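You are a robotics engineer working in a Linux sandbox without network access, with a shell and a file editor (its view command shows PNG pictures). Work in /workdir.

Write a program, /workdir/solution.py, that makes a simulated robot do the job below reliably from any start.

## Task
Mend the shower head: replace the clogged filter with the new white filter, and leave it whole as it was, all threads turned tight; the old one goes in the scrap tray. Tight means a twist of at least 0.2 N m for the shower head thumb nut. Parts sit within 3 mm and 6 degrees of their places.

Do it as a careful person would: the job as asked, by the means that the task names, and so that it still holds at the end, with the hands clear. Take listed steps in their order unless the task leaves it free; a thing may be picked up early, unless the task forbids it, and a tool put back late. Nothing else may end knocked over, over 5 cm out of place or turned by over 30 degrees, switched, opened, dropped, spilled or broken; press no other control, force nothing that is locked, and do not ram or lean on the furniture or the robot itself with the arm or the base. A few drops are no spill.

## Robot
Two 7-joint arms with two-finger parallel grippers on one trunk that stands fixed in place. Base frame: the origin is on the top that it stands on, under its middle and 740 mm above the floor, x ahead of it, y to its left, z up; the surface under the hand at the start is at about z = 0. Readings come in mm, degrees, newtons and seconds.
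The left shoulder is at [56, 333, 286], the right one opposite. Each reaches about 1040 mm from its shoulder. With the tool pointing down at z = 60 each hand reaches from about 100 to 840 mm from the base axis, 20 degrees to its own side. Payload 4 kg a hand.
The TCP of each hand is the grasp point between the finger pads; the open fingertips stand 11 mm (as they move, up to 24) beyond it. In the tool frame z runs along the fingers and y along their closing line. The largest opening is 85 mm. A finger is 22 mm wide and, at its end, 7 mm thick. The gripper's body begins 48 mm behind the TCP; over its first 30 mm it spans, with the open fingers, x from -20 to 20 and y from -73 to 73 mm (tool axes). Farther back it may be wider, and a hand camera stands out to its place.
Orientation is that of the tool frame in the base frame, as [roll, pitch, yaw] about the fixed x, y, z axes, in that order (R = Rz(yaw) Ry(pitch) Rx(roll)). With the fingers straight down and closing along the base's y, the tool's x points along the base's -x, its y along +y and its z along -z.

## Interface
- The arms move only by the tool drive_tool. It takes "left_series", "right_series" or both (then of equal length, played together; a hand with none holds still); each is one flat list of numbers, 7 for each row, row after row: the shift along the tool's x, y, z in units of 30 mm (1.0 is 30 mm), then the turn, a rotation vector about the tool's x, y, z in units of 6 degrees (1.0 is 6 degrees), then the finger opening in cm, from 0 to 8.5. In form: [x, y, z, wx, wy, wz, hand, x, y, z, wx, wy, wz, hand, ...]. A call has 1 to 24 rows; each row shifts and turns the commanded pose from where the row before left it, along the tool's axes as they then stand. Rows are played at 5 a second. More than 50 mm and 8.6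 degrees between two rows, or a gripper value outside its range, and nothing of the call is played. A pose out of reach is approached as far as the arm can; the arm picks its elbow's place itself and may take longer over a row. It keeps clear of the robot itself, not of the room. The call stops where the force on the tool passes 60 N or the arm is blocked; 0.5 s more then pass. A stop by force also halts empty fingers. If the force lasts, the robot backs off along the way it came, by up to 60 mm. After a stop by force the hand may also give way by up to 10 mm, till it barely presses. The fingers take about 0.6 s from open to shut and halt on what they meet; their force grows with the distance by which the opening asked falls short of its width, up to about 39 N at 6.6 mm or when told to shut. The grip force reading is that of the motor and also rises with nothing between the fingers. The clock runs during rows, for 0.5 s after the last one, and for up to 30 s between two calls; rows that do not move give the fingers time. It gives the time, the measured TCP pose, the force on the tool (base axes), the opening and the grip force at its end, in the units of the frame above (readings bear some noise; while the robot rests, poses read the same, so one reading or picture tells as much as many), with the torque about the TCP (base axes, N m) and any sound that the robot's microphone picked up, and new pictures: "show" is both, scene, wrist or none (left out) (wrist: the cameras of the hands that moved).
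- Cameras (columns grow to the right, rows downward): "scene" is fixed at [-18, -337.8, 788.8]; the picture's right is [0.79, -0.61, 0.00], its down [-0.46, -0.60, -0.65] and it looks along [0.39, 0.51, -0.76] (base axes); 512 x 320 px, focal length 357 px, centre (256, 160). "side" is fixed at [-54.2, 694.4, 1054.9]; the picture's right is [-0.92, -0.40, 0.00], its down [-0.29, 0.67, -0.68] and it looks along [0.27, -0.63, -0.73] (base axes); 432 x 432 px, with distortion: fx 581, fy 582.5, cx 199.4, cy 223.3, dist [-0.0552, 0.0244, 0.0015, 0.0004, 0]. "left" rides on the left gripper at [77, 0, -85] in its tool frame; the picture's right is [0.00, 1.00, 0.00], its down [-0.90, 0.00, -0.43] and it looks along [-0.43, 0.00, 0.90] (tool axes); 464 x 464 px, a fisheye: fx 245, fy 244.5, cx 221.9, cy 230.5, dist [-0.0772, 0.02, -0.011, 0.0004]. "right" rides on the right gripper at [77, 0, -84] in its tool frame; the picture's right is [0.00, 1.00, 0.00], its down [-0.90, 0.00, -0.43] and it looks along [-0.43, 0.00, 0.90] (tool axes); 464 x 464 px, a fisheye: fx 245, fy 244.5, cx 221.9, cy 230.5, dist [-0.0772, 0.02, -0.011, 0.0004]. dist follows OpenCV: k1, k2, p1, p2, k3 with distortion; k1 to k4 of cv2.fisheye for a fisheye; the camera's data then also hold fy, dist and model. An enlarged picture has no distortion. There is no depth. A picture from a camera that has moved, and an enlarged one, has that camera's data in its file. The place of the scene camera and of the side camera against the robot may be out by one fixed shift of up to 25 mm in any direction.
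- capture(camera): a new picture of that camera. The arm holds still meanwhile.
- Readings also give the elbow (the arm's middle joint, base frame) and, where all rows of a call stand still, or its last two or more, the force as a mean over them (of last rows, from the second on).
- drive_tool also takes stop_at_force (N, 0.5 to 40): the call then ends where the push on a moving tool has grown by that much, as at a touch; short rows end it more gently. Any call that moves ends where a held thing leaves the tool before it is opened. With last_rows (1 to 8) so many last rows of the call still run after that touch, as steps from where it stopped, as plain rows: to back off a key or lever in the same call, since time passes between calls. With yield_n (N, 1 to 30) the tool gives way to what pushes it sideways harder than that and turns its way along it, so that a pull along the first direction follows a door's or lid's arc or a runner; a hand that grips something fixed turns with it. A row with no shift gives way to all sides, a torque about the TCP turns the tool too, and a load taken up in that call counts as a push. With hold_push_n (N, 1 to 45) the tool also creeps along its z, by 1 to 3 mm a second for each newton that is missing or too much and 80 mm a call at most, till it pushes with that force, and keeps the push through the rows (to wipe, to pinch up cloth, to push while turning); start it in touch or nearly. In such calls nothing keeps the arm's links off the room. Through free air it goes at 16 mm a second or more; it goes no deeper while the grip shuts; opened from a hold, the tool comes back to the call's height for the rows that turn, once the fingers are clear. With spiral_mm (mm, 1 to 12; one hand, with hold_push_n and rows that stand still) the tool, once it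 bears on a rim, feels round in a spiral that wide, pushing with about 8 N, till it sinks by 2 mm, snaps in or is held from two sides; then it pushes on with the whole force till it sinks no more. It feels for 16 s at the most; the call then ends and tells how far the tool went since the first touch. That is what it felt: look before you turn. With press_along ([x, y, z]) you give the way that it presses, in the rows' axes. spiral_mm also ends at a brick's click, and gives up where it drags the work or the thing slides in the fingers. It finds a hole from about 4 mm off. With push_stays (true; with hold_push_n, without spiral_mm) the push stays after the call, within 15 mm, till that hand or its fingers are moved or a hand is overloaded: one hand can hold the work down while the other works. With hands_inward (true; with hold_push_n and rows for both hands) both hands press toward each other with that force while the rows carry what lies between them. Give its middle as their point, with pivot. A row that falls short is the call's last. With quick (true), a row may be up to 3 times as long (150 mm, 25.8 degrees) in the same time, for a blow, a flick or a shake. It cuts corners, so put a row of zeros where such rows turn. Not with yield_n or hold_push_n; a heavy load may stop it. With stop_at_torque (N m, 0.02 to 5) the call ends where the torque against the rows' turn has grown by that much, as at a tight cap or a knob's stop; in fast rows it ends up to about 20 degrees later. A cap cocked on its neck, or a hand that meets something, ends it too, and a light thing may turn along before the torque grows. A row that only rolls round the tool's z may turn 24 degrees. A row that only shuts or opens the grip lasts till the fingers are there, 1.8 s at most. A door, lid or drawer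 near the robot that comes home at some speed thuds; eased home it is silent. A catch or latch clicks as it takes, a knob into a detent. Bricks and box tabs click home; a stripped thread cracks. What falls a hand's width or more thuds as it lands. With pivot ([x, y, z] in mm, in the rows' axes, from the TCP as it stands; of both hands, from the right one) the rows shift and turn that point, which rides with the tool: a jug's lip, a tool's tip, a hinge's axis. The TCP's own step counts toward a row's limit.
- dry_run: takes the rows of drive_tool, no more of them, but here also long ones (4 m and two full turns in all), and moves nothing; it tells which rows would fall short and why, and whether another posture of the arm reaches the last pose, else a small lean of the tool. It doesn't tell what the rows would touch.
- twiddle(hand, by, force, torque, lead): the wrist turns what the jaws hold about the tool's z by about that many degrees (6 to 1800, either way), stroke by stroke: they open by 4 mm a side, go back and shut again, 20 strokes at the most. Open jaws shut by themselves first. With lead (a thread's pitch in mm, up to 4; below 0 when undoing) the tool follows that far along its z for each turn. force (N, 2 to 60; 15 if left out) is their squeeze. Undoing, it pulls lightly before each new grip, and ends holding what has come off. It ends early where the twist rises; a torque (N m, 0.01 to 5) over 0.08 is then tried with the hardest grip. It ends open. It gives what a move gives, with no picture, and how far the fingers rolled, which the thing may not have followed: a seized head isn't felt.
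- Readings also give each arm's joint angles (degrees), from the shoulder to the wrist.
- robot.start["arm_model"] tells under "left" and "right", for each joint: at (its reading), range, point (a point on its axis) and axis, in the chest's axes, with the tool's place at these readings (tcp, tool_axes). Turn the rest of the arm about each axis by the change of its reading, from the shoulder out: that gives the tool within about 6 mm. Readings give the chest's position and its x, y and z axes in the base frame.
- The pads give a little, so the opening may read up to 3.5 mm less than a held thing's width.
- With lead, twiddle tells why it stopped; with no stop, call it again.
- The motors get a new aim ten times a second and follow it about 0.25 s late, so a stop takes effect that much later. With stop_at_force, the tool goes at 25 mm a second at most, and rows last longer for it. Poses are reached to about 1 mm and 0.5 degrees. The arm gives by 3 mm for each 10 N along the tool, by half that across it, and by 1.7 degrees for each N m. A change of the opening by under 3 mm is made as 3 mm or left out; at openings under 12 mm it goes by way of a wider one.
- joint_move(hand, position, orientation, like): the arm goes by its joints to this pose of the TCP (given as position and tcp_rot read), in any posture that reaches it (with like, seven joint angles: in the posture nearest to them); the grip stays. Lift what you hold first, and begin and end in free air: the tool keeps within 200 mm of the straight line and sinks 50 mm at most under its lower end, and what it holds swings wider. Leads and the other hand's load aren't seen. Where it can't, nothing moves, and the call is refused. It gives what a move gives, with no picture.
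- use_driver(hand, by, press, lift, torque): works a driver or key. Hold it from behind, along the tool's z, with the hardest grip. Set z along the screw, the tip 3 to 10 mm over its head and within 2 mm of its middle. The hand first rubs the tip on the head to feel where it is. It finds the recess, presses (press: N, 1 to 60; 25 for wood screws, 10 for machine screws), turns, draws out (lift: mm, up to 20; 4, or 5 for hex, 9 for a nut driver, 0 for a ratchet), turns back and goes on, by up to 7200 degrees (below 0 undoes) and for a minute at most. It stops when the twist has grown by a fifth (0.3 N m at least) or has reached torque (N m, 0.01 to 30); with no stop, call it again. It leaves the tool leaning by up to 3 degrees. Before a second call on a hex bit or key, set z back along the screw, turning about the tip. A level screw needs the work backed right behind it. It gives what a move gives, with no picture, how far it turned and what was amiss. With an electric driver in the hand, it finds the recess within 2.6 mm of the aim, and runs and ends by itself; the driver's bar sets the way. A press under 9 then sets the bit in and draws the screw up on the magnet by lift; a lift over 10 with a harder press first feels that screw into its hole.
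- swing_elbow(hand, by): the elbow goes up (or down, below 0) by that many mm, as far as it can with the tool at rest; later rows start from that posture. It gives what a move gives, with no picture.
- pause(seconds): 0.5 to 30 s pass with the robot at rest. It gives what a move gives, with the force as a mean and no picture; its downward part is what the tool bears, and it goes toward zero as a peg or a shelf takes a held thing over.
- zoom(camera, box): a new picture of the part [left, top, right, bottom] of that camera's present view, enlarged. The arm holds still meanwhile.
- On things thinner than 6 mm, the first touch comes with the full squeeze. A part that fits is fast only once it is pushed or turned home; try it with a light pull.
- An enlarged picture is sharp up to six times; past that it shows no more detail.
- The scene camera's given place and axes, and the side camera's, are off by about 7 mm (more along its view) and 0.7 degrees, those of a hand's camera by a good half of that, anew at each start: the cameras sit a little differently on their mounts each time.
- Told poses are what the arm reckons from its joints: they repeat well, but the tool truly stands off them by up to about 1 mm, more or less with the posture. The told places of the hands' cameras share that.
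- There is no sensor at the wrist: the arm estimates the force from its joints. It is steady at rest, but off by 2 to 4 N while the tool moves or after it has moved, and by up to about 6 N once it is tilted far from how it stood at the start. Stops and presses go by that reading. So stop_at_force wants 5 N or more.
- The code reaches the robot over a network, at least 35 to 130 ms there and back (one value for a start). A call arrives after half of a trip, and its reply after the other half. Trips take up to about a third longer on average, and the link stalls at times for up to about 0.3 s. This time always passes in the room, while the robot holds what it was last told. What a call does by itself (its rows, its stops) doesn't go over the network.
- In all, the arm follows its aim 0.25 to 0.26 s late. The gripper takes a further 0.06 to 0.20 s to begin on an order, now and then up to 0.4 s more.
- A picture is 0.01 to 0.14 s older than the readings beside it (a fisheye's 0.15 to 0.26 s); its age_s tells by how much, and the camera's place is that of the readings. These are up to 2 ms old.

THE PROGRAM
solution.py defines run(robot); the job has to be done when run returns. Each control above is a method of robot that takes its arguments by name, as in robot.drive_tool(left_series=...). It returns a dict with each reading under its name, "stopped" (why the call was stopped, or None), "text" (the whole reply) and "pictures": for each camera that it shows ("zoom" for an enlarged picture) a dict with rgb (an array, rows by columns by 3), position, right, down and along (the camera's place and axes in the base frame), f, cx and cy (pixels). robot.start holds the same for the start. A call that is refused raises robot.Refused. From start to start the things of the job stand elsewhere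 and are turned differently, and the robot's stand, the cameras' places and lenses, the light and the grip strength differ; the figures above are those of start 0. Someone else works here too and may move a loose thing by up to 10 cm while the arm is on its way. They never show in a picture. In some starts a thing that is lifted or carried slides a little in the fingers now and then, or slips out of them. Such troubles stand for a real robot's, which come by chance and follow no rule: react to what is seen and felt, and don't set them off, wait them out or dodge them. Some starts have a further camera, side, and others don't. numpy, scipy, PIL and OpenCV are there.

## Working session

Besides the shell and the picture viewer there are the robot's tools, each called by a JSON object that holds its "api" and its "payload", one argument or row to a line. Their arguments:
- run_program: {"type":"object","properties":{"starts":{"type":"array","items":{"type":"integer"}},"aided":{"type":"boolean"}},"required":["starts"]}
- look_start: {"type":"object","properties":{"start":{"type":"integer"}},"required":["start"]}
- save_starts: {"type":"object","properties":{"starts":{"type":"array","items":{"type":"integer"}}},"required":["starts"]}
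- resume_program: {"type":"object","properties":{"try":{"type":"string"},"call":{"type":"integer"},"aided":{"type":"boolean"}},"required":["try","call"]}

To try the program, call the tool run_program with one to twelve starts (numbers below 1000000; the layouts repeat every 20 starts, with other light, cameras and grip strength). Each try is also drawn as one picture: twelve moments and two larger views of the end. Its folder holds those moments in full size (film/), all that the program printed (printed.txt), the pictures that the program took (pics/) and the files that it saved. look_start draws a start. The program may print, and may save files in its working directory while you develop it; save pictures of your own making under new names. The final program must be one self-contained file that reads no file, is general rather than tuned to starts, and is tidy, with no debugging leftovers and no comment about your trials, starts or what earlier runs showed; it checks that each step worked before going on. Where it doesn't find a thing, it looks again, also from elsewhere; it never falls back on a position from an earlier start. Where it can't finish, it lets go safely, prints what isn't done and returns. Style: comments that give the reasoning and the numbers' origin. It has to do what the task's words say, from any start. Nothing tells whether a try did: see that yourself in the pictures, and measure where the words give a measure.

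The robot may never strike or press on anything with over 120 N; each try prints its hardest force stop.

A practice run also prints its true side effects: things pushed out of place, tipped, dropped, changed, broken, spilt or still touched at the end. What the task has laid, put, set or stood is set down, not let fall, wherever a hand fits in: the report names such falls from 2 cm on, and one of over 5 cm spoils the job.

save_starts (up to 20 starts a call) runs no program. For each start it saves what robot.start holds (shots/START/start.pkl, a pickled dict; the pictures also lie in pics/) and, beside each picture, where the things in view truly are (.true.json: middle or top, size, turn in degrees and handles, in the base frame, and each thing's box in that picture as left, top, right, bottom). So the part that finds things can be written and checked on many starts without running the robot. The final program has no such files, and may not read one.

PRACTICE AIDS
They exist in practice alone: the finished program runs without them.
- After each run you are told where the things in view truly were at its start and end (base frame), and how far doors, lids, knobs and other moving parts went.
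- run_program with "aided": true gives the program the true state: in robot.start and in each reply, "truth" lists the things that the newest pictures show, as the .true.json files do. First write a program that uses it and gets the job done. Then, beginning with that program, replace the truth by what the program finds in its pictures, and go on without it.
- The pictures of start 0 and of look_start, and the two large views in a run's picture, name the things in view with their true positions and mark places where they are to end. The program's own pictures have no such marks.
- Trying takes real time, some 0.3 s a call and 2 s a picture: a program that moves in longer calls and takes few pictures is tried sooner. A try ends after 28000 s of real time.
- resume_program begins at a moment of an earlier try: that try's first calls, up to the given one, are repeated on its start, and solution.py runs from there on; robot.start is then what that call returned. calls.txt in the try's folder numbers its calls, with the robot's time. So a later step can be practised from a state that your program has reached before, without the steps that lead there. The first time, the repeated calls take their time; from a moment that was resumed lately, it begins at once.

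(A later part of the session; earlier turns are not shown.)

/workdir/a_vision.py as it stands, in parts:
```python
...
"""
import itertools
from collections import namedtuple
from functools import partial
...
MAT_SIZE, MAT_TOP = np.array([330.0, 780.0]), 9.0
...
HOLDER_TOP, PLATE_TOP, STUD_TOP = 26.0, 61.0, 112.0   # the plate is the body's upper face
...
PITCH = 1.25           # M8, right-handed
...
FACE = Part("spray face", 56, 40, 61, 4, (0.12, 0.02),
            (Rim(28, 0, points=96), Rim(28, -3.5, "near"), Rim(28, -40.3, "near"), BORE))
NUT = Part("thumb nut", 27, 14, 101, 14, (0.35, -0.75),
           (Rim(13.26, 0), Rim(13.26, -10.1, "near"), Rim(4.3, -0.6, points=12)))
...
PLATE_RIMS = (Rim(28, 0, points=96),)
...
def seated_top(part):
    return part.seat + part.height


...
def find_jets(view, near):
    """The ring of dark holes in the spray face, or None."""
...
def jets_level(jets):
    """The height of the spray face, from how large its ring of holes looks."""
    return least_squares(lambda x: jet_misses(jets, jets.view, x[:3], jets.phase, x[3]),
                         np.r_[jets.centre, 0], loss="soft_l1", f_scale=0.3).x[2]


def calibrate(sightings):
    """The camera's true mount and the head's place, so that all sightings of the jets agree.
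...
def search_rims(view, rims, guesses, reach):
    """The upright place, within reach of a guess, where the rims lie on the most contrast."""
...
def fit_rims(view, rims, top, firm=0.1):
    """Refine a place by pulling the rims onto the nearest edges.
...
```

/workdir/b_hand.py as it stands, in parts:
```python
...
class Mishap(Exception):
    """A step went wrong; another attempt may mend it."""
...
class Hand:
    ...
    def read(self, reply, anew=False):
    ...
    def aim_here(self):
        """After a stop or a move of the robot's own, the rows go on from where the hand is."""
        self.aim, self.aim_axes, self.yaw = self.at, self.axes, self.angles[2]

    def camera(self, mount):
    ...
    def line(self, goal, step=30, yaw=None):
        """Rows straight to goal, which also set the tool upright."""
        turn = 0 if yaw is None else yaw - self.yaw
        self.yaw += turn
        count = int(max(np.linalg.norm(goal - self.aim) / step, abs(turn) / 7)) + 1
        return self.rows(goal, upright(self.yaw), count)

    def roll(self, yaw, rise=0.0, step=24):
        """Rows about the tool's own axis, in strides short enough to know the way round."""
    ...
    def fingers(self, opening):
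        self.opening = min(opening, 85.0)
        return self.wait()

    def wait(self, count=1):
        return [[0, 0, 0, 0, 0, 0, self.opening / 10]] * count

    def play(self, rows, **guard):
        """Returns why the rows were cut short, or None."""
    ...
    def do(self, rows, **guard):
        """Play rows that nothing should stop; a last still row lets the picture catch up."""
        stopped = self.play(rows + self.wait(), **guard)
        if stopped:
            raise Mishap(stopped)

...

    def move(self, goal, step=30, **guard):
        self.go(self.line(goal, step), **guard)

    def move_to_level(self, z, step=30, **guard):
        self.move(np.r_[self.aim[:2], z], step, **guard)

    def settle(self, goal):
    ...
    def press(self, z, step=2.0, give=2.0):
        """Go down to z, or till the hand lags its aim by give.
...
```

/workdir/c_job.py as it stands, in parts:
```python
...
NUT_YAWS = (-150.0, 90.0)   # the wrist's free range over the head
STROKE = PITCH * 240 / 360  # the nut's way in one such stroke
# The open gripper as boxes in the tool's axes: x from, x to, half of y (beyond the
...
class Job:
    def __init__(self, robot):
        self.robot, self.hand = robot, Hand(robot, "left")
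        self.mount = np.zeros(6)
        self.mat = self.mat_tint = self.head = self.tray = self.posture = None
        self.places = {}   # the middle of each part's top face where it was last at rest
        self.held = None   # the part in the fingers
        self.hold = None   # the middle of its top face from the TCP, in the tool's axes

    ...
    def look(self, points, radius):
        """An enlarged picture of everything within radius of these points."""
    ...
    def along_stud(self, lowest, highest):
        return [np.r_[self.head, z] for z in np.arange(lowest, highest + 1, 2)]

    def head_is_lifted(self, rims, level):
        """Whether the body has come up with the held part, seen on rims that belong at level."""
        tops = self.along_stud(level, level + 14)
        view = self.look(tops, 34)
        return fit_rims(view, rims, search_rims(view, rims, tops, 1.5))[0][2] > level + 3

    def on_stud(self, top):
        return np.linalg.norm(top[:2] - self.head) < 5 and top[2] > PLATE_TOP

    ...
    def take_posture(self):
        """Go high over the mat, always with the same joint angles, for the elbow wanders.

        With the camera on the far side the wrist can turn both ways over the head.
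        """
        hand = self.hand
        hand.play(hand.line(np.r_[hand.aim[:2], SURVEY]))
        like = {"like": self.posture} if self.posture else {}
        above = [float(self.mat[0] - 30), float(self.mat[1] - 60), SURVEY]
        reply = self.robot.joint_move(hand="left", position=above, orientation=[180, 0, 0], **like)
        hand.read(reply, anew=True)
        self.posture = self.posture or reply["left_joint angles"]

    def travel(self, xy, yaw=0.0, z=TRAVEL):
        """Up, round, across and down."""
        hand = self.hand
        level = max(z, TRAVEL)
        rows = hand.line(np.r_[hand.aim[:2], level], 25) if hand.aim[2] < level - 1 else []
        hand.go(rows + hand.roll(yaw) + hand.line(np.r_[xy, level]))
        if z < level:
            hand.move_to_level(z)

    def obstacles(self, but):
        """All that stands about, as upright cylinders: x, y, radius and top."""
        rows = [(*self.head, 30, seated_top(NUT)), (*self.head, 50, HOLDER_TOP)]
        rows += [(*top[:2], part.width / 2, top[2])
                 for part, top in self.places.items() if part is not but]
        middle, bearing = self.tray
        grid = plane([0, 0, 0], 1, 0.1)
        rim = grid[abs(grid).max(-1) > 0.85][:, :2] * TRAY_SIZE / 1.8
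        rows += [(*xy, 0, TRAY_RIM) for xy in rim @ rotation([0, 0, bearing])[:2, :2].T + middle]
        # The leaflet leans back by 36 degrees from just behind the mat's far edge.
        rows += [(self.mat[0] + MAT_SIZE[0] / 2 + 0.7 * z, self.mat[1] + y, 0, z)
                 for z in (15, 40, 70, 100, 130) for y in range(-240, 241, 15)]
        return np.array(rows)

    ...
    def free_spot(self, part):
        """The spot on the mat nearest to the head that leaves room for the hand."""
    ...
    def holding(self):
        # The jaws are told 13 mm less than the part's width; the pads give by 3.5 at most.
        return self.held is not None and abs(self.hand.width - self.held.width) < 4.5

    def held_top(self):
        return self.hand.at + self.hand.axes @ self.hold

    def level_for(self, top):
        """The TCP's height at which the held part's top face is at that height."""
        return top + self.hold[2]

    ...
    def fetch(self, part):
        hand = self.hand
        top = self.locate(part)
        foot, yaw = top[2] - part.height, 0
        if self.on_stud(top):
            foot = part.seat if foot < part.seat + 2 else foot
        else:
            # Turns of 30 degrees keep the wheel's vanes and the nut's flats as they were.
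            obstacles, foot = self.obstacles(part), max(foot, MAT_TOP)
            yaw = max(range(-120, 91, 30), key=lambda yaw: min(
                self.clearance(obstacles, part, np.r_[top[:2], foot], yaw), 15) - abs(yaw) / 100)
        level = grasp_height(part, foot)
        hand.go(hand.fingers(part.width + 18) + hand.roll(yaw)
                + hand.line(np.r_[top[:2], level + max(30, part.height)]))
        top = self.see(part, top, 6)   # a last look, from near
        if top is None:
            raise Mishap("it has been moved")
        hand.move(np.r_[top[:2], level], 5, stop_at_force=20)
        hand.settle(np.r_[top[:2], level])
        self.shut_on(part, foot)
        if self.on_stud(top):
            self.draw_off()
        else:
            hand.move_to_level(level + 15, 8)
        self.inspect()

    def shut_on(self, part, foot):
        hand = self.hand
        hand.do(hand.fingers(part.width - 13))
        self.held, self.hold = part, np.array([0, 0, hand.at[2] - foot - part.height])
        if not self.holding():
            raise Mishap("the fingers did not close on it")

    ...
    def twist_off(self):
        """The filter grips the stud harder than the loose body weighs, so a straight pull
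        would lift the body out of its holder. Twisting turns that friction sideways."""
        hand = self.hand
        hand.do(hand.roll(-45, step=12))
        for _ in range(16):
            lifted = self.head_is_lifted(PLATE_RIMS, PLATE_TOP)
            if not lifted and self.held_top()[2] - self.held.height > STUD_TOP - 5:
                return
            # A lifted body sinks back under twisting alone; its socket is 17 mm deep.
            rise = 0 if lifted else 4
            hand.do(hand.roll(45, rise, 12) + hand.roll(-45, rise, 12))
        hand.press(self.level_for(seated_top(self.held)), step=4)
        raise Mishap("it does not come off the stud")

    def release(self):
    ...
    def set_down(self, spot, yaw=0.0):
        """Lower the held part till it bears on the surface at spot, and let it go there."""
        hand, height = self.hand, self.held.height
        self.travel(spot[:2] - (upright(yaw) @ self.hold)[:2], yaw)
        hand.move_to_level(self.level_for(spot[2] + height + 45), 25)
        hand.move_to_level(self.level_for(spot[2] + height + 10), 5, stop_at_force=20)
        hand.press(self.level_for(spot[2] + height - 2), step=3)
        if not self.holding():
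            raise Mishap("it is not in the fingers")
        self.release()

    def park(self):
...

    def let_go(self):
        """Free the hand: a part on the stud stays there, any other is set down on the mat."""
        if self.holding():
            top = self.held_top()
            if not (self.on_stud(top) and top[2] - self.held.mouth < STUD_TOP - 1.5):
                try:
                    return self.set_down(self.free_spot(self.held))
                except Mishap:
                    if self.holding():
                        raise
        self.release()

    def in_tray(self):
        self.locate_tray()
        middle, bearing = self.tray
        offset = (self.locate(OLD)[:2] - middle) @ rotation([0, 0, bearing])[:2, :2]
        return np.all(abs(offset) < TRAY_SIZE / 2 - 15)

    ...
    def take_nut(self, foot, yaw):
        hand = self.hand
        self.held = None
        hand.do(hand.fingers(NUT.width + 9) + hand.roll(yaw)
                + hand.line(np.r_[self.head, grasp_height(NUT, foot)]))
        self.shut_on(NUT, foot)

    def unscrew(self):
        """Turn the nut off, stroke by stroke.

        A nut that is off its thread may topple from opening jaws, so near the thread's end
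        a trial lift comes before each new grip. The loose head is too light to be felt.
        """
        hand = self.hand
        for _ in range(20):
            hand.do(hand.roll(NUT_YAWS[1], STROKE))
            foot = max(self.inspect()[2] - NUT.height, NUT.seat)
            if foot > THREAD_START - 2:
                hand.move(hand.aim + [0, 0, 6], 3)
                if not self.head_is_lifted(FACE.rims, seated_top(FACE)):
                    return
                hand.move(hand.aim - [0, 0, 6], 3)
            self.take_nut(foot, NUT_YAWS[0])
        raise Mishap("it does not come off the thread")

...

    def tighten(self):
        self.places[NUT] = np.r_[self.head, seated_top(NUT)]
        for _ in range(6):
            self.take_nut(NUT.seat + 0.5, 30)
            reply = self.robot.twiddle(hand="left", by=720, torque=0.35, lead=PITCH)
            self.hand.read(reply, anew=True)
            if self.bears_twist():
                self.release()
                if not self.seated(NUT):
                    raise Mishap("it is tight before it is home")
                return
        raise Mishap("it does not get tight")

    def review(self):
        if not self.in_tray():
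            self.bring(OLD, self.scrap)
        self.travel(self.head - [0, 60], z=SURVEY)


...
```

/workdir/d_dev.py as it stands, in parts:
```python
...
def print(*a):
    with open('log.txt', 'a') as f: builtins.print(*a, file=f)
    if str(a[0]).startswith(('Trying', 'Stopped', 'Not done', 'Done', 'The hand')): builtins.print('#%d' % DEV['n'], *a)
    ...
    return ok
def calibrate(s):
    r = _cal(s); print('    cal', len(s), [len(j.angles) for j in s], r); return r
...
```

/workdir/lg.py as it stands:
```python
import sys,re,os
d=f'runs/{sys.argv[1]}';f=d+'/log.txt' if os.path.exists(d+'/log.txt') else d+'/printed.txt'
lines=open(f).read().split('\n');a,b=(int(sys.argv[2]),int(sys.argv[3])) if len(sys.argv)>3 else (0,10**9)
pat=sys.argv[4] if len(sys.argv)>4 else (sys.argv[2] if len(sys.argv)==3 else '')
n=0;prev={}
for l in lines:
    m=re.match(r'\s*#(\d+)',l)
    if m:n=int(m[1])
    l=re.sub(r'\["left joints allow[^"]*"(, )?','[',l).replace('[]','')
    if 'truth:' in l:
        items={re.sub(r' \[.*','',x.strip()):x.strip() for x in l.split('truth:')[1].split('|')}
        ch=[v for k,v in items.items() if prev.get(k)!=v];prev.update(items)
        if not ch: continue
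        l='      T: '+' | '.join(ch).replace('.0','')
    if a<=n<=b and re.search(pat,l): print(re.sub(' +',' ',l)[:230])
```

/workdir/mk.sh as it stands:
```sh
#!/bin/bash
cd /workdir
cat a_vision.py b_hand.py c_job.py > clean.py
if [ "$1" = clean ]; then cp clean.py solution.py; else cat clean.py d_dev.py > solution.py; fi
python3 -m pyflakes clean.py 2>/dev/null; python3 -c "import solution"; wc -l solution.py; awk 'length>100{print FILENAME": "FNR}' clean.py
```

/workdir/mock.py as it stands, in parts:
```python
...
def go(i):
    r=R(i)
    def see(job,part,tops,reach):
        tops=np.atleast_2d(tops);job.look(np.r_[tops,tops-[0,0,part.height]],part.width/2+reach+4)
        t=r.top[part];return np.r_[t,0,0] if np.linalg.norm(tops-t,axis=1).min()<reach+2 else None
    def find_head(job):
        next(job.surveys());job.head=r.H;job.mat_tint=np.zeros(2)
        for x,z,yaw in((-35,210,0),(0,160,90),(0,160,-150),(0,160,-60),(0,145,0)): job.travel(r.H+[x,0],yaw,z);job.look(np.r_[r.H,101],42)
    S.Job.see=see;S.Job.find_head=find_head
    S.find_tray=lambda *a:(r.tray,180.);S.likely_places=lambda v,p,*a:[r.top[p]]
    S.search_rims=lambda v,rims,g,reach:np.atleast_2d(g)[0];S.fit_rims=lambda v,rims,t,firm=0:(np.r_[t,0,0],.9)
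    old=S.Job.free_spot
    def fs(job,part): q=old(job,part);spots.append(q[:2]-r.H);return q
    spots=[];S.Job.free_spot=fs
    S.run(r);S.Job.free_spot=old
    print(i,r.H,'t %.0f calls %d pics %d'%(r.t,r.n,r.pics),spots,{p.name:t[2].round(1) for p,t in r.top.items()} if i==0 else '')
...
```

{"api": "resume_program", "payload": {
  "try": "011_start16",
  "call": 444,
  "aided": true
}}

```text
start 16: the program ran to its end; ended at 671 s after 42 calls; force stops 0; side effects: none; picture: runs/012_start16/film.png
truly, at the start (base frame, mm): white filter middle [465.0, 0.0, 15.0], turned 61.0 degrees; spray face middle [330.0, 160.0, 81.0], turned -90.0 degrees; shower head thumb nut middle [330.0, 160.0, 108.0], turned -90.0 degrees; scrap tray top [310.0, -120.0, 13.0], turned -90.0 degrees; scrap tray middle [310.0, -120.0, 20.0], turned -90.0 degrees; shower head body middle [330.0, 160.0, 61.0], turned -90.0 degrees; shower head leaflet middle [637.0, 160.0, 133.0], turned -90.0 degrees; shower head parts board middle [360.0, 160.0, 13.0], turned -90.0 degrees
truly, at the end (base frame, mm): white filter middle [330.0, 161.0, 67.0], turned 62.0 degrees; spray face middle [330.0, 160.0, 81.0], turned -87.0 degrees; shower head thumb nut middle [330.0, 160.0, 108.0], turned 35.0 degrees; clogged filter middle [310.0, -120.0, 19.0], turned -78.0 degrees; scrap tray top [310.0, -120.0, 13.0], turned -90.0 degrees; shower head body middle [330.0, 160.0, 61.0], turned -93.0 degrees; shower head parts board middle [360.0, 160.0, 13.0], turned -90.0 degrees; shower head leaflet middle [637.0, 160.0, 133.0], turned -90.0 degrees; scrap tray middle [310.0, -120.0, 20.0], turned -90.0 degrees
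yaw 13.6 w 25.2 g 50 Mz 0.04 z 128.1  
yaw 12.2 w 25.2 g 50 Mz 0.50 z 128.1  
yaw 10.3 w 25.5 g 50 Mz 0.65 z 128.0  
yaw 8.4 w 25.5 g 50 Mz 0.58 z 128.0  
yaw 6.1 w 25.9 g 50 Mz 0.49 z 128.0  
yaw 4.3 w 26.2 g 50 Mz 0.44 z 128.0  
yaw 2.0 w 26.2 g 50 Mz 0.52 z 127.9  
yaw 1.0 w 36.0 g 0 Mz -0.07 z 128.0  
yaw 1.1 w 26.2 g 50 Mz -0.02 z 128.0  
yaw -0.1 w 26.9 g 50 Mz 0.32 z 128.0  
yaw -1.9 w 26.9 g 50 Mz 0.46 z 128.0  
yaw -4.1 w 26.9 g 50 Mz 0.35 z 128.0  
yaw -6.2 w 26.9 g 50 Mz 0.30 z 127.9  
yaw -8.2 w 26.9 g 50 Mz 0.33 z 127.9  
yaw -10.4 w 26.9 g 49 Mz 0.21 z 127.9  
yaw -10.9 w 35.7 g 0 Mz -0.06 z 127.9  
yaw -10.7 w 26.9 g 49 Mz 0.02 z 128.0  
yaw -12.4 w 26.9 g 49 Mz 0.03 z 127.9  
yaw -14.5 w 26.9 g 50 Mz -0.02 z 127.9  
yaw -16.4 w 26.9 g 49 Mz 0.00 z 127.9  
yaw -18.5 w 26.2 g 50 Mz -0.11 z 127.9  
yaw -20.7 w 26.2 g 50 Mz -0.28 z 127.9  
yaw -23.2 w 24.8 g 49 Mz -0.32 z 128.0  
yaw -22.7 w 36.0 g 0 Mz -0.02 z 127.9  
yaw -22.8 w 25.2 g 50 Mz -0.04 z 127.9  
yaw -24.9 w 25.2 g 49 Mz 0.11 z 127.9  
yaw -26.5 w 25.2 g 50 Mz -0.09 z 127.9  
yaw -28.5 w 25.2 g 50 Mz 0.10 z 127.9  
yaw -30.6 w 24.8 g 50 Mz -0.08 z 127.9  
yaw -32.2 w 24.8 g 50 Mz 0.08 z 127.9  
yaw -34.0 w 25.2 g 49 Mz 0.31 z 127.9  
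yaw -35.0 w 36.0 g 0 Mz -0.12 z 128.0  
yaw -34.7 w 25.2 g 50 Mz 0.05 z 128.0  
yaw -35.8 w 25.2 g 50 Mz 0.50 z 128.0  
yaw -37.5 w 25.5 g 50 Mz 0.69 z 128.0  
yaw -39.5 w 25.5 g 50 Mz 0.47 z 128.0  
yaw -41.5 w 25.9 g 50 Mz 0.39 z 127.9  
yaw -43.8 w 26.2 g 50 Mz 0.36 z 127.9  
yaw -45.6 w 26.2 g 50 Mz 0.41 z 127.9  
yaw -46.6 w 36.0 g 0 Mz -0.03 z 127.9  
yaw -46.6 w 26.9 g 50 Mz -0.02 z 127.9  
yaw -46.6 w 36.4 g 0 Mz -0.03 z 127.9
```

```bash
cd /workdir && python3 - <<'EOF'
def sub(s,a,b):
    assert s.count(a)==1,(s.count(a),a); return s.replace(a,b)
s=open('b_hand.py').read()
s=sub(s,"        self.aim, self.aim_axes, self.yaw = self.at, self.axes, self.angles[2]\n",
"""        self.aim, self.aim_axes = self.at, self.axes
        self.yaw = (self.angles[2] + 230) % 360 - 230   # the wrist's range is -220 to 130
""")
s=sub(s,'''    def move(self, goal, step=30, **guard):
        self.go(self.line(goal, step), **guard)

    def move_to_level(self, z, step=30, **guard):
        self.move(np.r_[self.aim[:2], z], step, **guard)
''','''    def move(self, goal, step=30):
        """Straight to goal; on the way down the hand is slow and stops at what it meets."""
        guard = {"stop_at_force": 20} if goal[2] < self.aim[2] - 3 else {}
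        self.go(self.line(goal, step), **guard)

    def move_to_level(self, z, step=30):
        self.move(np.r_[self.aim[:2], z], step)
''')
open('b_hand.py','w').write(s)
s=open('c_job.py').read()
s=sub(s,'''    def head_is_lifted(self, rims, level):
        """Whether the body has come up with the held part, seen on rims that belong at level."""
        tops = self.along_stud(level, level + 14)
        view = self.look(tops, 34)
        return fit_rims(view, rims, search_rims(view, rims, tops, 1.5))[0][2] > level + 3
''','''    def body_is_down(self):
        """Whether the body has stayed in its holder and not come up with the filter."""
        tops = self.along_stud(PLATE_TOP, PLATE_TOP + 14)
        view = self.look(tops, 34)
        pose, _ = fit_rims(view, PLATE_RIMS, search_rims(view, PLATE_RIMS, tops, 1.5))
        return pose[2] < PLATE_TOP + 3

    def face_is_down(self):
        """Whether the spray face is seen to have stayed down and not come up with the nut."""
        halfway = np.r_[self.head, seated_top(FACE) + TRIAL_LIFT / 2]
        jets = find_jets(self.look(halfway, 40), halfway)
        return jets is not None and jets_level(jets) < halfway[2] - 0.5
''')
s=sub(s,"STROKE = PITCH","TRIAL_LIFT = 8.0   # about half the depth of the holder's socket\nSTROKE = PITCH")
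s=sub(s,"lifted = self.head_is_lifted(PLATE_RIMS, PLATE_TOP)","lifted = not self.body_is_down()")
s=sub(s,'''                hand.move(hand.aim + [0, 0, 6], 3)
                if not self.head_is_lifted(FACE.rims, seated_top(FACE)):
                    return
                hand.move(hand.aim - [0, 0, 6], 3)
''','''                hand.move_to_level(hand.aim[2] + TRIAL_LIFT, 3)
                if self.face_is_down():
                    return
                hand.move_to_level(hand.aim[2] - TRIAL_LIFT, 3)
''')
s=sub(s,'''        hand.go(hand.fingers(part.width + 18) + hand.roll(yaw)
                + hand.line(np.r_[top[:2], level + max(30, part.height)]))
''','''        hand.go(hand.fingers(part.width + 18) + hand.roll(yaw))
        hand.move(np.r_[top[:2], level + max(30, part.height)])
''')
s=sub(s,"hand.move(np.r_[top[:2], level], 5, stop_at_force=20)","hand.move(np.r_[top[:2], level], 5)")
s=sub(s,'''        hand.move_to_level(self.level_for(spot[2] + height + 45), 25)
        hand.move_to_level(self.level_for(spot[2] + height + 10), 5, stop_at_force=20)
        hand.press(self.level_for(spot[2] + height - 2), step=3)
        if not self.holding():
            raise Mishap("it is not in the fingers")
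        self.release()
''','''        self.blocked.append(spot)   # till it has proved free
        hand.move_to_level(self.level_for(spot[2] + height + 10))
        hand.press(self.level_for(spot[2] + height - 2), step=3)
        if not self.holding():
            raise Mishap("it is not in the fingers")
        if self.held_top()[2] > spot[2] + height + 6:
            raise Mishap("something is in the way")
        self.blocked.pop()
        self.release()
''')
s=sub(s,"        self.held = None   # the part in the fingers\n","        self.blocked = []  # spots where setting a part down has failed\n        self.held = None   # the part in the fingers\n")
s=sub(s,"        middle, bearing = self.tray\n        grid","        rows += [(*spot[:2], 10, MAT_TOP) for spot in self.blocked]\n        middle, bearing = self.tray\n        grid")
a=s.index("    def let_go(self):");b=s.index("    def in_tray(self):")
s=s[:a]+'''    def let_go(self):
        """Free the hand: a part on the stud stays there, any other is set down on the mat."""
        for _ in range(3):
            if not self.holding():
                break
            top = self.held_top()
            if self.on_stud(top) and top[2] - self.held.mouth < STUD_TOP - 1.5:
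                break
            with contextlib.suppress(Mishap):
                return self.set_down(self.free_spot(self.held))
        self.release()

'''+s[b:]
a=s.index("        hand = self.hand\n        self.take_nut(NUT.seat + 0.5, 30)\n        slack");b=s.index("    def tighten(self):")
s=s[:a]+'''        hand = self.hand
        self.take_nut(NUT.seat + 0.5, 30)
        slack = hand.twist
        # The first 6 degrees only take up the holder's play. The jaws slip over the nut's
        # eight corners and bite on its flats, which come round twice in 90 degrees.
        for yaw in range(22, -70, -2):
            hand.do(hand.roll(yaw, step=4) + hand.wait())
            loaded = hand.twist
            if loaded - slack > 0.35:
                hand.do(hand.fingers(NUT.width + 9) + hand.wait(2))
                slack = hand.twist
                if loaded - slack > 0.3:
                    return True   # and no new grip, for shutting on a corner turns it back
                self.shut_on(NUT, NUT.seat + 0.5)
        return False

'''+s[b:]
s=sub(s,"        for _ in range(6):\n            self.take_nut(NUT.seat + 0.5, 30)","        for _ in range(4):\n            self.take_nut(NUT.seat + 0.5, 30)")
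s=sub(s,"    def review(self):\n","    def review(self):\n        self.take_posture()\n")
open('c_job.py','w').write(s)
s=open('a_vision.py').read()
s=sub(s,"import itertools\n","import contextlib\nimport itertools\n")
open('a_vision.py','w').write(s)
s=open('d_dev.py').read()
s=sub(s,"def calibrate(s):","_lev = jets_level\ndef jets_level(j):\n    z = _lev(j); print('    jets %.1f (%d)' % (z, len(j.angles))); return z\ndef calibrate(s):")
open('d_dev.py','w').write(s)
s=open('mock.py').read()
s=sub(s,"    S.Job.see=see;","    S.Job.face_is_down=lambda job:r.nutfoot>=109\n    S.Job.see=see;")
open('mock.py','w').write(s)
EOF
./mk.sh && python3 mock.py
```

```text
1073 solution.py
Done: the white filter is in, the nut is tight and the clogged filter is in the tray.
0 [330. 110.] t 561 calls 301 pics 95 [array([ 60., 120.]), array([110.,  50.]), array([ 70., 200.]), array([110., -50.])] {'clogged filter': np.float64(25.0), 'white filter': np.float64(73.0), 'flow limiter': np.float64(84.0), 'swirl wheel': np.float64(95.0), 'spray face': np.float64(101.0), 'thumb nut': np.float64(115.0)}
Done: the white filter is in, the nut is tight and the clogged filter is in the tray.
1 [330. 210.] t 565 calls 301 pics 95 [array([ 75., 110.]), array([115.,  40.]), array([ 65., 190.]), array([ 35., 270.])] 
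Done: the white filter is in, the nut is tight and the clogged filter is in the tray.
5 [280. 160.] t 561 calls 301 pics 95 [array([110., 100.]), array([120., 190.]), array([120.,  20.]), array([100., -70.])] 
Done: the white filter is in, the nut is tight and the clogged filter is in the tray.
9 [280. 110.] t 561 calls 301 pics 95 [array([90., 90.]), array([120., 170.]), array([120.,  10.]), array([ 90., -80.])] 
Done: the white filter is in, the nut is tight and the clogged filter is in the tray.
19 [330. 260.] t 564 calls 301 pics 95 [array([ 70., 115.]), array([110.,  45.]), array([ 50., 195.]), array([130., 225.])] 
Done: the white filter is in, the nut is tight and the clogged filter is in the tray.
3 [330. 160.] t 562 calls 301 pics 95 [array([ 65., 125.]), array([105.,  55.]), array([ 65., 205.]), array([115., -45.])] 
```

{"api": "run_program", "payload": {
  "starts": [20,21,22,23,24,25,26,27,28,29,30,31],
  "aided": true
}}

```text
start 20: the program ran to its end; ended at 669 s after 441 calls; force stops 0; side effects: none; picture: runs/013_start20/film.png
truly, at the start (base frame, mm): white filter middle [459.0, -40.0, 15.0], turned -8.0 degrees; spray face middle [330.0, 110.0, 81.0], turned -90.0 degrees; shower head thumb nut middle [330.0, 110.0, 108.0], turned -90.0 degrees; scrap tray top [310.0, -170.0, 13.0], turned -90.0 degrees; shower head body middle [330.0, 110.0, 61.0], turned -90.0 degrees; shower head leaflet middle [637.0, 110.0, 133.0], turned -90.0 degrees; shower head parts board middle [360.0, 110.0, 13.0], turned -90.0 degrees; scrap tray middle [310.0, -170.0, 20.0], turned -90.0 degrees
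truly, at the end (base frame, mm): white filter middle [330.0, 109.0, 67.0], turned -9.0 degrees; spray face middle [330.0, 109.0, 81.0], turned -89.0 degrees; shower head thumb nut middle [330.0, 109.0, 108.0], turned -105.0 degrees; clogged filter middle [312.0, -170.0, 19.0], turned -88.0 degrees; scrap tray top [310.0, -170.0, 13.0], turned -90.0 degrees; shower head body middle [330.0, 109.0, 61.0], turned -94.0 degrees; shower head parts board middle [360.0, 110.0, 13.0], turned -90.0 degrees; scrap tray middle [310.0, -170.0, 20.0], turned -90.0 degrees; shower head leaflet middle [637.0, 110.0, 133.0], turned -90.0 degrees
#441 Done: the white filter is in, the nut is tight and the clogged filter is in the tray.

start 21: the program ran to its end; ended at 743 s after 477 calls; force stops 0; side effects: none; picture: runs/013_start21/film.png
truly, at the start (base frame, mm): white filter middle [433.0, -13.0, 15.0], turned 17.0 degrees; spray face middle [330.0, 210.0, 81.0], turned -90.0 degrees; shower head thumb nut middle [330.0, 210.0, 108.0], turned -90.0 degrees; scrap tray top [310.0, -70.0, 13.0], turned -90.0 degrees; shower head body middle [330.0, 210.0, 61.0], turned -90.0 degrees; scrap tray middle [310.0, -70.0, 20.0], turned -90.0 degrees; shower head parts board middle [360.0, 210.0, 13.0], turned -90.0 degrees; shower head leaflet middle [645.0, 253.0, 133.0], turned -89.0 degrees
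truly, at the end (base frame, mm): white filter middle [330.0, 210.0, 67.0], turned 25.0 degrees; spray face middle [331.0, 210.0, 81.0], turned -93.0 degrees; shower head thumb nut middle [330.0, 210.0, 108.0], turned -38.0 degrees; clogged filter middle [311.0, -69.0, 19.0], turned 38.0 degrees; scrap tray top [310.0, -70.0, 13.0], turned -90.0 degrees; shower head body middle [330.0, 210.0, 61.0], turned -93.0 degrees; shower head parts board middle [360.0, 210.0, 13.0], turned -90.0 degrees; scrap tray middle [310.0, -70.0, 20.0], turned -90.0 degrees; shower head leaflet middle [645.0, 253.0, 133.0], turned -89.0 degrees
#188 Trying the clogged filter again: stopped in row 10 (left hand): the held thing left the tool; the commanded pose is now the measured one
#235 Trying the white filter again: stopped in row 12 (left hand): the held thing left the tool; the commanded pose is now the measured one
#477 Done: the white filter is in, the nut is tight and the clogged filter is in the tray.

start 22: the program ran to its end; ended at 667 s after 444 calls; force stops 0; side effects: none; picture: runs/013_start22/film.png
truly, at the start (base frame, mm): white filter middle [400.0, -111.0, 15.0], turned -39.0 degrees; spray face middle [330.0, 110.0, 81.0], turned -90.0 degrees; shower head thumb nut middle [330.0, 110.0, 108.0], turned -90.0 degrees; scrap tray top [310.0, -170.0, 13.0], turned -90.0 degrees; shower head body middle [330.0, 110.0, 61.0], turned -90.0 degrees; shower head parts board middle [360.0, 110.0, 13.0], turned -90.0 degrees; shower head leaflet middle [639.0, 123.0, 133.0], turned -91.0 degrees; scrap tray middle [310.0, -170.0, 20.0], turned -90.0 degrees
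truly, at the end (base frame, mm): white filter middle [330.0, 110.0, 67.0], turned -38.0 degrees; spray face middle [330.0, 109.0, 81.0], turned -84.0 degrees; shower head thumb nut middle [330.0, 110.0, 108.0], turned -142.0 degrees; clogged filter middle [312.0, -170.0, 19.0], turned -89.0 degrees; scrap tray top [310.0, -170.0, 13.0], turned -90.0 degrees; shower head body middle [330.0, 110.0, 61.0], turned -93.0 degrees; shower head parts board middle [360.0, 110.0, 13.0], turned -90.0 degrees; scrap tray middle [310.0, -170.0, 20.0], turned -90.0 degrees; shower head leaflet middle [639.0, 123.0, 133.0], turned -91.0 degrees
#444 Done: the white filter is in, the nut is tight and the clogged filter is in the tray.

start 23: the program ran to its end; ended at 691 s after 439 calls; force stops 0; side effects: none; picture: runs/013_start23/film.png
truly, at the start (base frame, mm): white filter middle [347.0, -28.0, 15.0], turned 96.0 degrees; spray face middle [330.0, 160.0, 81.0], turned -90.0 degrees; shower head thumb nut middle [330.0, 160.0, 108.0], turned -90.0 degrees; scrap tray top [310.0, -120.0, 13.0], turned -90.0 degrees; scrap tray middle [310.0, -120.0, 20.0], turned -90.0 degrees; shower head body middle [330.0, 160.0, 61.0], turned -90.0 degrees; shower head leaflet middle [637.0, 160.0, 133.0], turned -90.0 degrees; shower head parts board middle [360.0, 160.0, 13.0], turned -90.0 degrees
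truly, at the end (base frame, mm): white filter middle [331.0, 160.0, 67.0], turned -179.0 degrees; spray face middle [330.0, 159.0, 81.0], turned -93.0 degrees; shower head thumb nut middle [330.0, 160.0, 108.0], turned -108.0 degrees; clogged filter middle [311.0, -120.0, 19.0], turned -87.0 degrees; scrap tray top [310.0, -120.0, 13.0], turned -90.0 degrees; shower head body middle [330.0, 160.0, 61.0], turned -93.0 degrees; shower head parts board middle [360.0, 160.0, 13.0], turned -90.0 degrees; scrap tray middle [310.0, -120.0, 20.0], turned -90.0 degrees; shower head leaflet middle [637.0, 160.0, 133.0], turned -90.0 degrees
#439 Done: the white filter is in, the nut is tight and the clogged filter is in the tray.

start 24: the program ran to its end; ended at 689 s after 445 calls; force stops 0; side effects: none; picture: runs/013_start24/film.png
truly, at the start (base frame, mm): white filter middle [468.0, -30.0, 15.0], turned 45.0 degrees; spray face middle [330.0, 160.0, 81.0], turned -90.0 degrees; shower head thumb nut middle [330.0, 160.0, 108.0], turned -90.0 degrees; scrap tray top [310.0, -120.0, 13.0], turned -90.0 degrees; shower head leaflet middle [644.0, 193.0, 133.0], turned -89.0 degrees; scrap tray middle [310.0, -120.0, 20.0], turned -90.0 degrees; shower head body middle [330.0, 160.0, 61.0], turned -90.0 degrees; shower head parts board middle [360.0, 160.0, 13.0], turned -90.0 degrees
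truly, at the end (base frame, mm): white filter middle [331.0, 160.0, 67.0], turned 36.0 degrees; spray face middle [329.0, 159.0, 81.0], turned -81.0 degrees; shower head thumb nut middle [330.0, 160.0, 108.0], turned -129.0 degrees; clogged filter middle [311.0, -119.0, 19.0], turned -73.0 degrees; scrap tray top [310.0, -120.0, 13.0], turned -90.0 degrees; shower head body middle [330.0, 160.0, 61.0], turned -93.0 degrees; shower head parts board middle [360.0, 160.0, 13.0], turned -90.0 degrees; scrap tray middle [310.0, -120.0, 20.0], turned -90.0 degrees; shower head leaflet middle [644.0, 193.0, 133.0], turned -89.0 degrees
#198 Trying the white filter again: it has been moved
#445 Done: the white filter is in, the nut is tight and the clogged filter is in the tray.

start 25: the program ran to its end; ended at 723 s after 449 calls; force stops 0; side effects: none; picture: runs/013_start25/film.png
truly, at the start (base frame, mm): white filter middle [343.0, -36.0, 15.0], turned -126.0 degrees; spray face middle [280.0, 160.0, 81.0], turned -90.0 degrees; shower head thumb nut middle [280.0, 160.0, 108.0], turned -90.0 degrees; scrap tray top [260.0, -120.0, 13.0], turned -90.0 degrees; shower head leaflet middle [589.0, 123.0, 133.0], turned -90.0 degrees; shower head body middle [280.0, 160.0, 61.0], turned -90.0 degrees; shower head parts board middle [310.0, 160.0, 13.0], turned -90.0 degrees; scrap tray middle [260.0, -120.0, 20.0], turned -90.0 degrees
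truly, at the end (base frame, mm): white filter middle [281.0, 161.0, 67.0], turned -126.0 degrees; spray face middle [281.0, 160.0, 81.0], turned -89.0 degrees; shower head thumb nut middle [280.0, 160.0, 108.0], turned -115.0 degrees; clogged filter middle [260.0, -122.0, 19.0], turned -88.0 degrees; scrap tray top [260.0, -120.0, 13.0], turned -90.0 degrees; shower head body middle [280.0, 160.0, 61.0], turned -93.0 degrees; shower head parts board middle [310.0, 160.0, 13.0], turned -90.0 degrees; scrap tray middle [260.0, -120.0, 20.0], turned -90.0 degrees; shower head leaflet middle [589.0, 123.0, 133.0], turned -90.0 degrees
#449 Done: the white filter is in, the nut is tight and the clogged filter is in the tray.

start 26: the program ran to its end; ended at 671 s after 442 calls; force stops 0; side effects: none; picture: runs/013_start26/film.png
truly, at the start (base frame, mm): white filter middle [329.0, -7.0, 15.0], turned -12.0 degrees; spray face middle [330.0, 160.0, 81.0], turned -90.0 degrees; shower head thumb nut middle [330.0, 160.0, 108.0], turned -90.0 degrees; scrap tray top [310.0, -120.0, 13.0], turned -90.0 degrees; shower head body middle [330.0, 160.0, 61.0], turned -90.0 degrees; scrap tray middle [310.0, -120.0, 20.0], turned -90.0 degrees; shower head leaflet middle [643.0, 146.0, 133.0], turned -90.0 degrees; shower head parts board middle [360.0, 160.0, 13.0], turned -90.0 degrees
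truly, at the end (base frame, mm): white filter middle [331.0, 160.0, 67.0], turned 47.0 degrees; spray face middle [330.0, 160.0, 81.0], turned -91.0 degrees; shower head thumb nut middle [330.0, 160.0, 108.0], turned -106.0 degrees; clogged filter middle [312.0, -120.0, 19.0], turned -79.0 degrees; scrap tray top [310.0, -120.0, 13.0], turned -90.0 degrees; shower head body middle [330.0, 160.0, 61.0], turned -94.0 degrees; shower head parts board middle [360.0, 160.0, 13.0], turned -90.0 degrees; scrap tray middle [310.0, -120.0, 20.0], turned -90.0 degrees; shower head leaflet middle [643.0, 146.0, 133.0], turned -90.0 degrees
#442 Done: the white filter is in, the nut is tight and the clogged filter is in the tray.

start 27: the program ran to its end; ended at 648 s after 445 calls; force stops 0; side effects: none; picture: runs/013_start27/film.png
truly, at the start (base frame, mm): white filter middle [415.0, -55.0, 15.0], turned -5.0 degrees; spray face middle [330.0, 160.0, 81.0], turned -90.0 degrees; shower head thumb nut middle [330.0, 160.0, 108.0], turned -90.0 degrees; scrap tray top [310.0, -120.0, 13.0], turned -90.0 degrees; scrap tray middle [310.0, -120.0, 20.0], turned -90.0 degrees; shower head body middle [330.0, 160.0, 61.0], turned -90.0 degrees; shower head parts board middle [360.0, 160.0, 13.0], turned -90.0 degrees; shower head leaflet middle [647.0, 213.0, 133.0], turned -90.0 degrees
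truly, at the end (base frame, mm): white filter middle [331.0, 159.0, 67.0], turned -5.0 degrees; spray face middle [330.0, 160.0, 81.0], turned -89.0 degrees; shower head thumb nut middle [330.0, 160.0, 108.0], turned -102.0 degrees; clogged filter middle [311.0, -120.0, 19.0], turned -87.0 degrees; scrap tray top [310.0, -120.0, 13.0], turned -90.0 degrees; shower head body middle [330.0, 160.0, 61.0], turned -94.0 degrees; shower head parts board middle [360.0, 160.0, 13.0], turned -90.0 degrees; scrap tray middle [310.0, -120.0, 20.0], turned -90.0 degrees; shower head leaflet middle [647.0, 213.0, 133.0], turned -90.0 degrees
#445 Done: the white filter is in, the nut is tight and the clogged filter is in the tray.

start 28: the program ran to its end; ended at 769 s after 503 calls; force stops 0; side effects: none; picture: runs/013_start28/film.png
truly, at the start (base frame, mm): white filter middle [421.0, -9.0, 15.0], turned 148.0 degrees; spray face middle [330.0, 160.0, 81.0], turned -90.0 degrees; shower head thumb nut middle [330.0, 160.0, 108.0], turned -90.0 degrees; scrap tray top [310.0, -120.0, 13.0], turned -90.0 degrees; shower head body middle [330.0, 160.0, 61.0], turned -90.0 degrees; scrap tray middle [310.0, -120.0, 20.0], turned -90.0 degrees; shower head parts board middle [360.0, 160.0, 13.0], turned -90.0 degrees; shower head leaflet middle [637.0, 160.0, 133.0], turned -90.0 degrees
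truly, at the end (base frame, mm): white filter middle [330.0, 159.0, 67.0], turned 147.0 degrees; flow limiter middle [331.0, 160.0, 79.0], turned 6.0 degrees; swirl wheel middle [398.0, 354.0, 15.0], turned -134.0 degrees; spray face middle [439.0, 204.0, 29.0], turned -89.0 degrees; shower head thumb nut middle [400.0, 276.0, 16.0], turned -84.0 degrees; clogged filter middle [312.0, -120.0, 19.0], turned -82.0 degrees; scrap tray top [310.0, -120.0, 13.0], turned -90.0 degrees; shower head body middle [330.0, 160.0, 61.0], turned -92.0 degrees; shower head parts board middle [360.0, 160.0, 13.0], turned -90.0 degrees; shower head leaflet middle [637.0, 160.0, 133.0], turned -90.0 degrees; scrap tray middle [310.0, -120.0, 20.0], turned -90.0 degrees
#128 Trying the swirl wheel again: it has shifted in the fingers
#267 Trying the flow limiter again: it has been moved
#293 Trying the flow limiter again: it has shifted in the fingers
#323 Trying the flow limiter again: it has shifted in the fingers
#386 Trying the swirl wheel again: it has shifted in the fingers
#410 Trying the swirl wheel again: it has shifted in the fingers
#433 Trying the swirl wheel again: it has shifted in the fingers
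#456 Trying the swirl wheel again: it has shifted in the fingers
#477 Trying the swirl wheel again: it has shifted in the fingers
#499 Stopped: it has shifted in the fingers
#503 Not done: put on the swirl wheel; put on the spray face; screw the thumb nut tight; check the head and the tray

start 29: the program ran to its end; ended at 699 s after 425 calls; force stops 0; side effects: none; picture: runs/013_start29/film.png
truly, at the start (base frame, mm): white filter middle [399.0, -68.0, 15.0], turned -29.0 degrees; spray face middle [280.0, 110.0, 81.0], turned -90.0 degrees; shower head thumb nut middle [280.0, 110.0, 108.0], turned -90.0 degrees; scrap tray top [260.0, -170.0, 13.0], turned -90.0 degrees; shower head leaflet middle [593.0, 62.0, 133.0], turned -90.0 degrees; shower head body middle [280.0, 110.0, 61.0], turned -90.0 degrees; shower head parts board middle [310.0, 110.0, 13.0], turned -90.0 degrees; scrap tray middle [260.0, -170.0, 20.0], turned -90.0 degrees
truly, at the end (base frame, mm): white filter middle [281.0, 110.0, 67.0], turned -30.0 degrees; spray face middle [280.0, 110.0, 81.0], turned -90.0 degrees; shower head thumb nut middle [280.0, 110.0, 108.0], turned -120.0 degrees; clogged filter middle [261.0, -171.0, 19.0], turned -88.0 degrees; scrap tray top [260.0, -170.0, 13.0], turned -90.0 degrees; shower head body middle [280.0, 110.0, 61.0], turned -94.0 degrees; shower head parts board middle [310.0, 110.0, 13.0], turned -90.0 degrees; scrap tray middle [260.0, -170.0, 20.0], turned -90.0 degrees; shower head leaflet middle [593.0, 62.0, 133.0], turned -90.0 degrees
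#425 Done: the white filter is in, the nut is tight and the clogged filter is in the tray.

start 30: the program ran to its end; ended at 672 s after 440 calls; force stops 0; side effects: none; picture: runs/013_start30/film.png
truly, at the start (base frame, mm): white filter middle [450.0, 42.0, 15.0], turned -34.0 degrees; spray face middle [330.0, 210.0, 81.0], turned -90.0 degrees; shower head thumb nut middle [330.0, 210.0, 108.0], turned -90.0 degrees; scrap tray top [310.0, -70.0, 13.0], turned -90.0 degrees; scrap tray middle [310.0, -70.0, 20.0], turned -90.0 degrees; shower head body middle [330.0, 210.0, 61.0], turned -90.0 degrees; shower head parts board middle [360.0, 210.0, 13.0], turned -90.0 degrees; shower head leaflet middle [637.0, 210.0, 133.0], turned -90.0 degrees
truly, at the end (base frame, mm): white filter middle [329.0, 210.0, 67.0], turned -34.0 degrees; spray face middle [330.0, 210.0, 81.0], turned -90.0 degrees; shower head thumb nut middle [330.0, 210.0, 108.0], turned -45.0 degrees; clogged filter middle [310.0, -70.0, 19.0], turned -89.0 degrees; scrap tray top [310.0, -70.0, 13.0], turned -90.0 degrees; shower head body middle [330.0, 210.0, 61.0], turned -94.0 degrees; shower head parts board middle [360.0, 210.0, 13.0], turned -90.0 degrees; scrap tray middle [310.0, -70.0, 20.0], turned -90.0 degrees; shower head leaflet middle [637.0, 210.0, 133.0], turned -90.0 degrees
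#440 Done: the white filter is in, the nut is tight and the clogged filter is in the tray.

start 31: the program ran to its end; ended at 674 s after 433 calls; force stops 0; side effects: none; picture: runs/013_start31/film.png
truly, at the start (base frame, mm): white filter middle [416.0, -36.0, 15.0], turned -64.0 degrees; spray face middle [330.0, 110.0, 81.0], turned -90.0 degrees; shower head thumb nut middle [330.0, 110.0, 108.0], turned -90.0 degrees; scrap tray top [310.0, -170.0, 13.0], turned -90.0 degrees; scrap tray middle [310.0, -170.0, 20.0], turned -90.0 degrees; shower head leaflet middle [637.0, 110.0, 133.0], turned -90.0 degrees; shower head body middle [330.0, 110.0, 61.0], turned -90.0 degrees; shower head parts board middle [360.0, 110.0, 13.0], turned -90.0 degrees
truly, at the end (base frame, mm): white filter middle [330.0, 111.0, 67.0], turned -64.0 degrees; spray face middle [330.0, 110.0, 81.0], turned -90.0 degrees; shower head thumb nut middle [330.0, 110.0, 108.0], turned -137.0 degrees; clogged filter middle [311.0, -171.0, 19.0], turned -88.0 degrees; scrap tray top [310.0, -170.0, 13.0], turned -90.0 degrees; shower head body middle [330.0, 110.0, 61.0], turned -93.0 degrees; shower head parts board middle [360.0, 110.0, 13.0], turned -90.0 degrees; scrap tray middle [310.0, -170.0, 20.0], turned -90.0 degrees; shower head leaflet middle [637.0, 110.0, 133.0], turned -90.0 degrees
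#433 Done: the white filter is in, the nut is tight and the clogged filter is in the tray.
```

```bash
cd /workdir && python3 lg.py 013_start28 108 135 && python3 lg.py 013_start28 258 330 'fit|T:|Trying|colour'
```

```text
 #109 t177 set_down>travel at [439.6, 205.6, 170.2] aim [440.1 205.3 170. ] yaw 0 w 56.0 g 38 F [0.3, 1.1, -1.2] Mz 0.01 q [ 41 23 32 108 -15 53 -3]
 #110 t183 park>set_down at [439.8, 205.2, 61.1] aim [439.8 205.4 61.1] yaw 0 w 56.0 g 38 F [-0.5, 1.9, -2.3] Mz 0.22 
 #111 t184 set_down>press at [440.1, 205.3, 58.2] aim [439.8 205.3 58.1] yaw 0 w 56.0 g 38 F [-0.8, 1.5, -2.4] Mz 0.25 
 #112 t185 set_down>press at [439.9, 205.3, 55.0] aim [439.8 205.3 55.1] yaw 0 w 56.0 g 38 F [-1.2, 1.7, -1.2] Mz 0.29 
 #113 t186 set_down>press at [440.0, 205.2, 51.8] aim [439.8 205.3 52.1] yaw 0 w 56.0 g 38 F [-0.8, 0.8, -1.1] Mz 0.27 
 #114 t186 set_down>press at [440.2, 205.2, 50.9] aim [439.8 205.3 49.1] yaw 0 w 56.0 g 38 F [-0.4, 0.5, 1.7] Mz 0.25 
 #115 t188 set_down>press at [440.5, 204.9, 50.9] aim [439.8 205.3 47. ] yaw 0 w 56.0 g 38 F [-1.4, 1.9, 7.4] Mz 0.19 
 #116 t189 set_down>release at [440.2, 205.1, 50.8] aim [439.8 205.3 47. ] yaw 0 w 68.0 g 0 F [-1.0, 0.9, -0.3] Mz 0.19 
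 #117 t192 set_down>release at [439.4, 205.3, 170.6] aim [439.8 205.3 170. ] yaw 0 w 68.0 g 0 F [1.1, 2.0, -1.6] Mz -0.04 
 #118 t192 locate>travel at [440.1, 204.4, 169.5] aim [440.4 204.6 170. ] yaw 0 w 68.0 g 0 F [0.7, 2.9, -0.7] Mz 0.03 q [ 40 23 30 108 -14 53 -4]
 T: spray face [439, 204] z[9, 49] tilt0
 fit[31] spray face [439.76 204.68 49.22 0.11 0.38] sup 0.86
===== take off the swirl wheel call 119
 #120 t194 locate>travel at [331.0, 160.0, 170.0] aim [330.8 159.9 170. ] yaw 0 w 68.0 g 0 F [1.6, 0.9, -1.2] Mz 0.07 q [ 55 13 28 122 -8 47 -22]
 fit[32] swirl wheel [331.06 160.15 94.96 -0. 0.23] sup 0.68
 #122 t196 bring>fetch at [331.3, 160.1, 170.0] aim [330.9 159.95 170. ] yaw 0 w 58.0 g 0 F [1.6, 1.0, -1.2] Mz 0.06 
 #123 t198 bring>fetch at [331.4, 160.8, 138.4] aim [331.1 160.1 138.6] yaw 0 w 58.0 g 0 F [0.2, 1.1, -0.2] Mz 0.26 
 fit[33] swirl wheel [330.84 160.2 95.04 0.01 0.09] sup 0.71
 #125 t200 bring>fetch at [330.9, 160.0, 108.6] aim [330.8 160.2 108.6] yaw -0 w 58.0 g 0 F [1.1, 0.9, -0.4] Mz 0.26 
 #126 t201 fetch>shut_on at [330.8, 160.0, 108.7] aim [330.85 160.1 108.6 ] yaw -0 w 40.1 g 38 F [1.2, 0.9, -0.1] Mz 0.26 
 #127 t203 fetch>draw_off at [330.8, 160.5, 144.3] aim [330.8 160.1 144.7] yaw -0 w 40.1 g 38 F [1.1, 2.4, -3.2] Mz -0.10 
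 T: swirl wheel [330, 160] z[119, 131] tilt0
 fit[34] swirl wheel [330.77 160.16 130.47 -0.04 0.3 ] sup 0.82
 colour fails swirl wheel
Trying the swirl wheel again: it has shifted in the fingers
 #129 t206 set_down>travel at [400.3, 355.1, 169.8] aim [400. 355. 170.] yaw -0 w 40.1 g 38 F [0.6, -1.2, -1.7] Mz 0.01 q [ 26 17 37 119 -13 49 19]
 #130 t212 let_go>set_down at [400.0, 354.3, 44.1] aim [400.2 355. 43.7] yaw -0 w 40.1 g 38 F [0.0, 0.6, -0.2] Mz 0.11 
 #131 t213 set_down>press at [400.3, 354.6, 41.1] aim [400.1 354.6 40.9] yaw -0 w 40.1 g 38 F [0.9, 0.5, -1.0] Mz 0.17 
 #132 t214 set_down>press at [400.2, 354.7, 37.9] aim [400.1 354.6 37.9] yaw 0 w 40.1 g 37 F [1.5, 1.0, -2.7] Mz 0.17 
 #133 t215 set_down>press at [400.1, 354.6, 34.9] aim [400.1 354.6 34.9] yaw 0 w 40.1 g 38 F [0.2, 1.1, -2.1] Mz 0.21 
 #134 t216 set_down>press at [400.7, 354.4, 33.8] aim [400.1 354.6 31.9] yaw 0 w 40.1 g 38 F [-1.3, 0.8, 3.4] Mz 0.25 
 #135 t217 set_down>press at [400.8, 354.4, 33.8] aim [400.1 354.6 29.5] yaw 0 w 40.1 g 38 F [-2.0, 1.7, 8.6] Mz 0.19 
 T: white filter [330, 160] z[61, 73] tilt0
 fit[63] filter [330.88 159.73 72.51 0.06 0.05] sup 0.85
 fit[64] flow limiter [429.91 95.3 20.23 0.17 0.26] sup 1.00
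 T: flow limiter [489, 17] z[9, 20] tilt0
 fit[65] flow limiter [425.13 97.8 20.23 0. 0. ] sup 0.00
Trying the flow limiter again: it has been moved
 fit[66] flow limiter [440.53 88.37 20.23 0. 0. ] sup 0.00
 fit[68] flow limiter [490.13 17.18 19.81 0.01 0.23] sup 0.99
 fit[69] flow limiter [490.31 16.82 19.75 0.31 0.01] sup 0.98
 T: flow limiter [490, 17] z[24, 35] tilt0
 fit[70] flow limiter [491.33 17.3 34.89 0.28 0.15] sup 0.86
 T: flow limiter [296, 159] z[145, 156] tilt0
 fit[71] tip [330.95 159.76 112. -0. -0. ] sup 0.94
 fit[72] flow limiter [296.89 159.26 155.97 -0.17 0.28] sup 0.82
 T: flow limiter [330, 160] z[116, 128] tilt1
 fit[73] flow limiter [330.87 160.36 127.13 -0.53 0.02] sup 0.87
 colour fails flow limiter
Trying the flow limiter again: it has shifted in the fingers
 T: flow limiter [429, 94] z[9, 20] tilt0
 fit[74] flow limiter [429.25 94.63 20.21 0.07 0.19] sup 1.00
 fit[75] flow limiter [429.4 94.46 19.71 0.17 0.3 ] sup 0.98
 T: flow limiter [429, 94] z[25, 36] tilt0
 fit[76] flow limiter [429.66 93.97 35.16 0.07 0.27] sup 0.88
 T: flow limiter [295, 160] z[144, 156] tilt0
 fit[77] tip [331.16 159.71 112. 0. -0. ] sup 0.92
 fit[78] flow limiter [295.71 159.96 155.19 -0.35 0.48] sup 0.82
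 T: flow limiter [331, 159] z[117, 128] tilt0
 fit[79] flow limiter [331.63 159.49 127.62 -0.08 0.11] sup 0.82
 colour fails flow limiter
Trying the flow limiter again: it has shifted in the fingers
```

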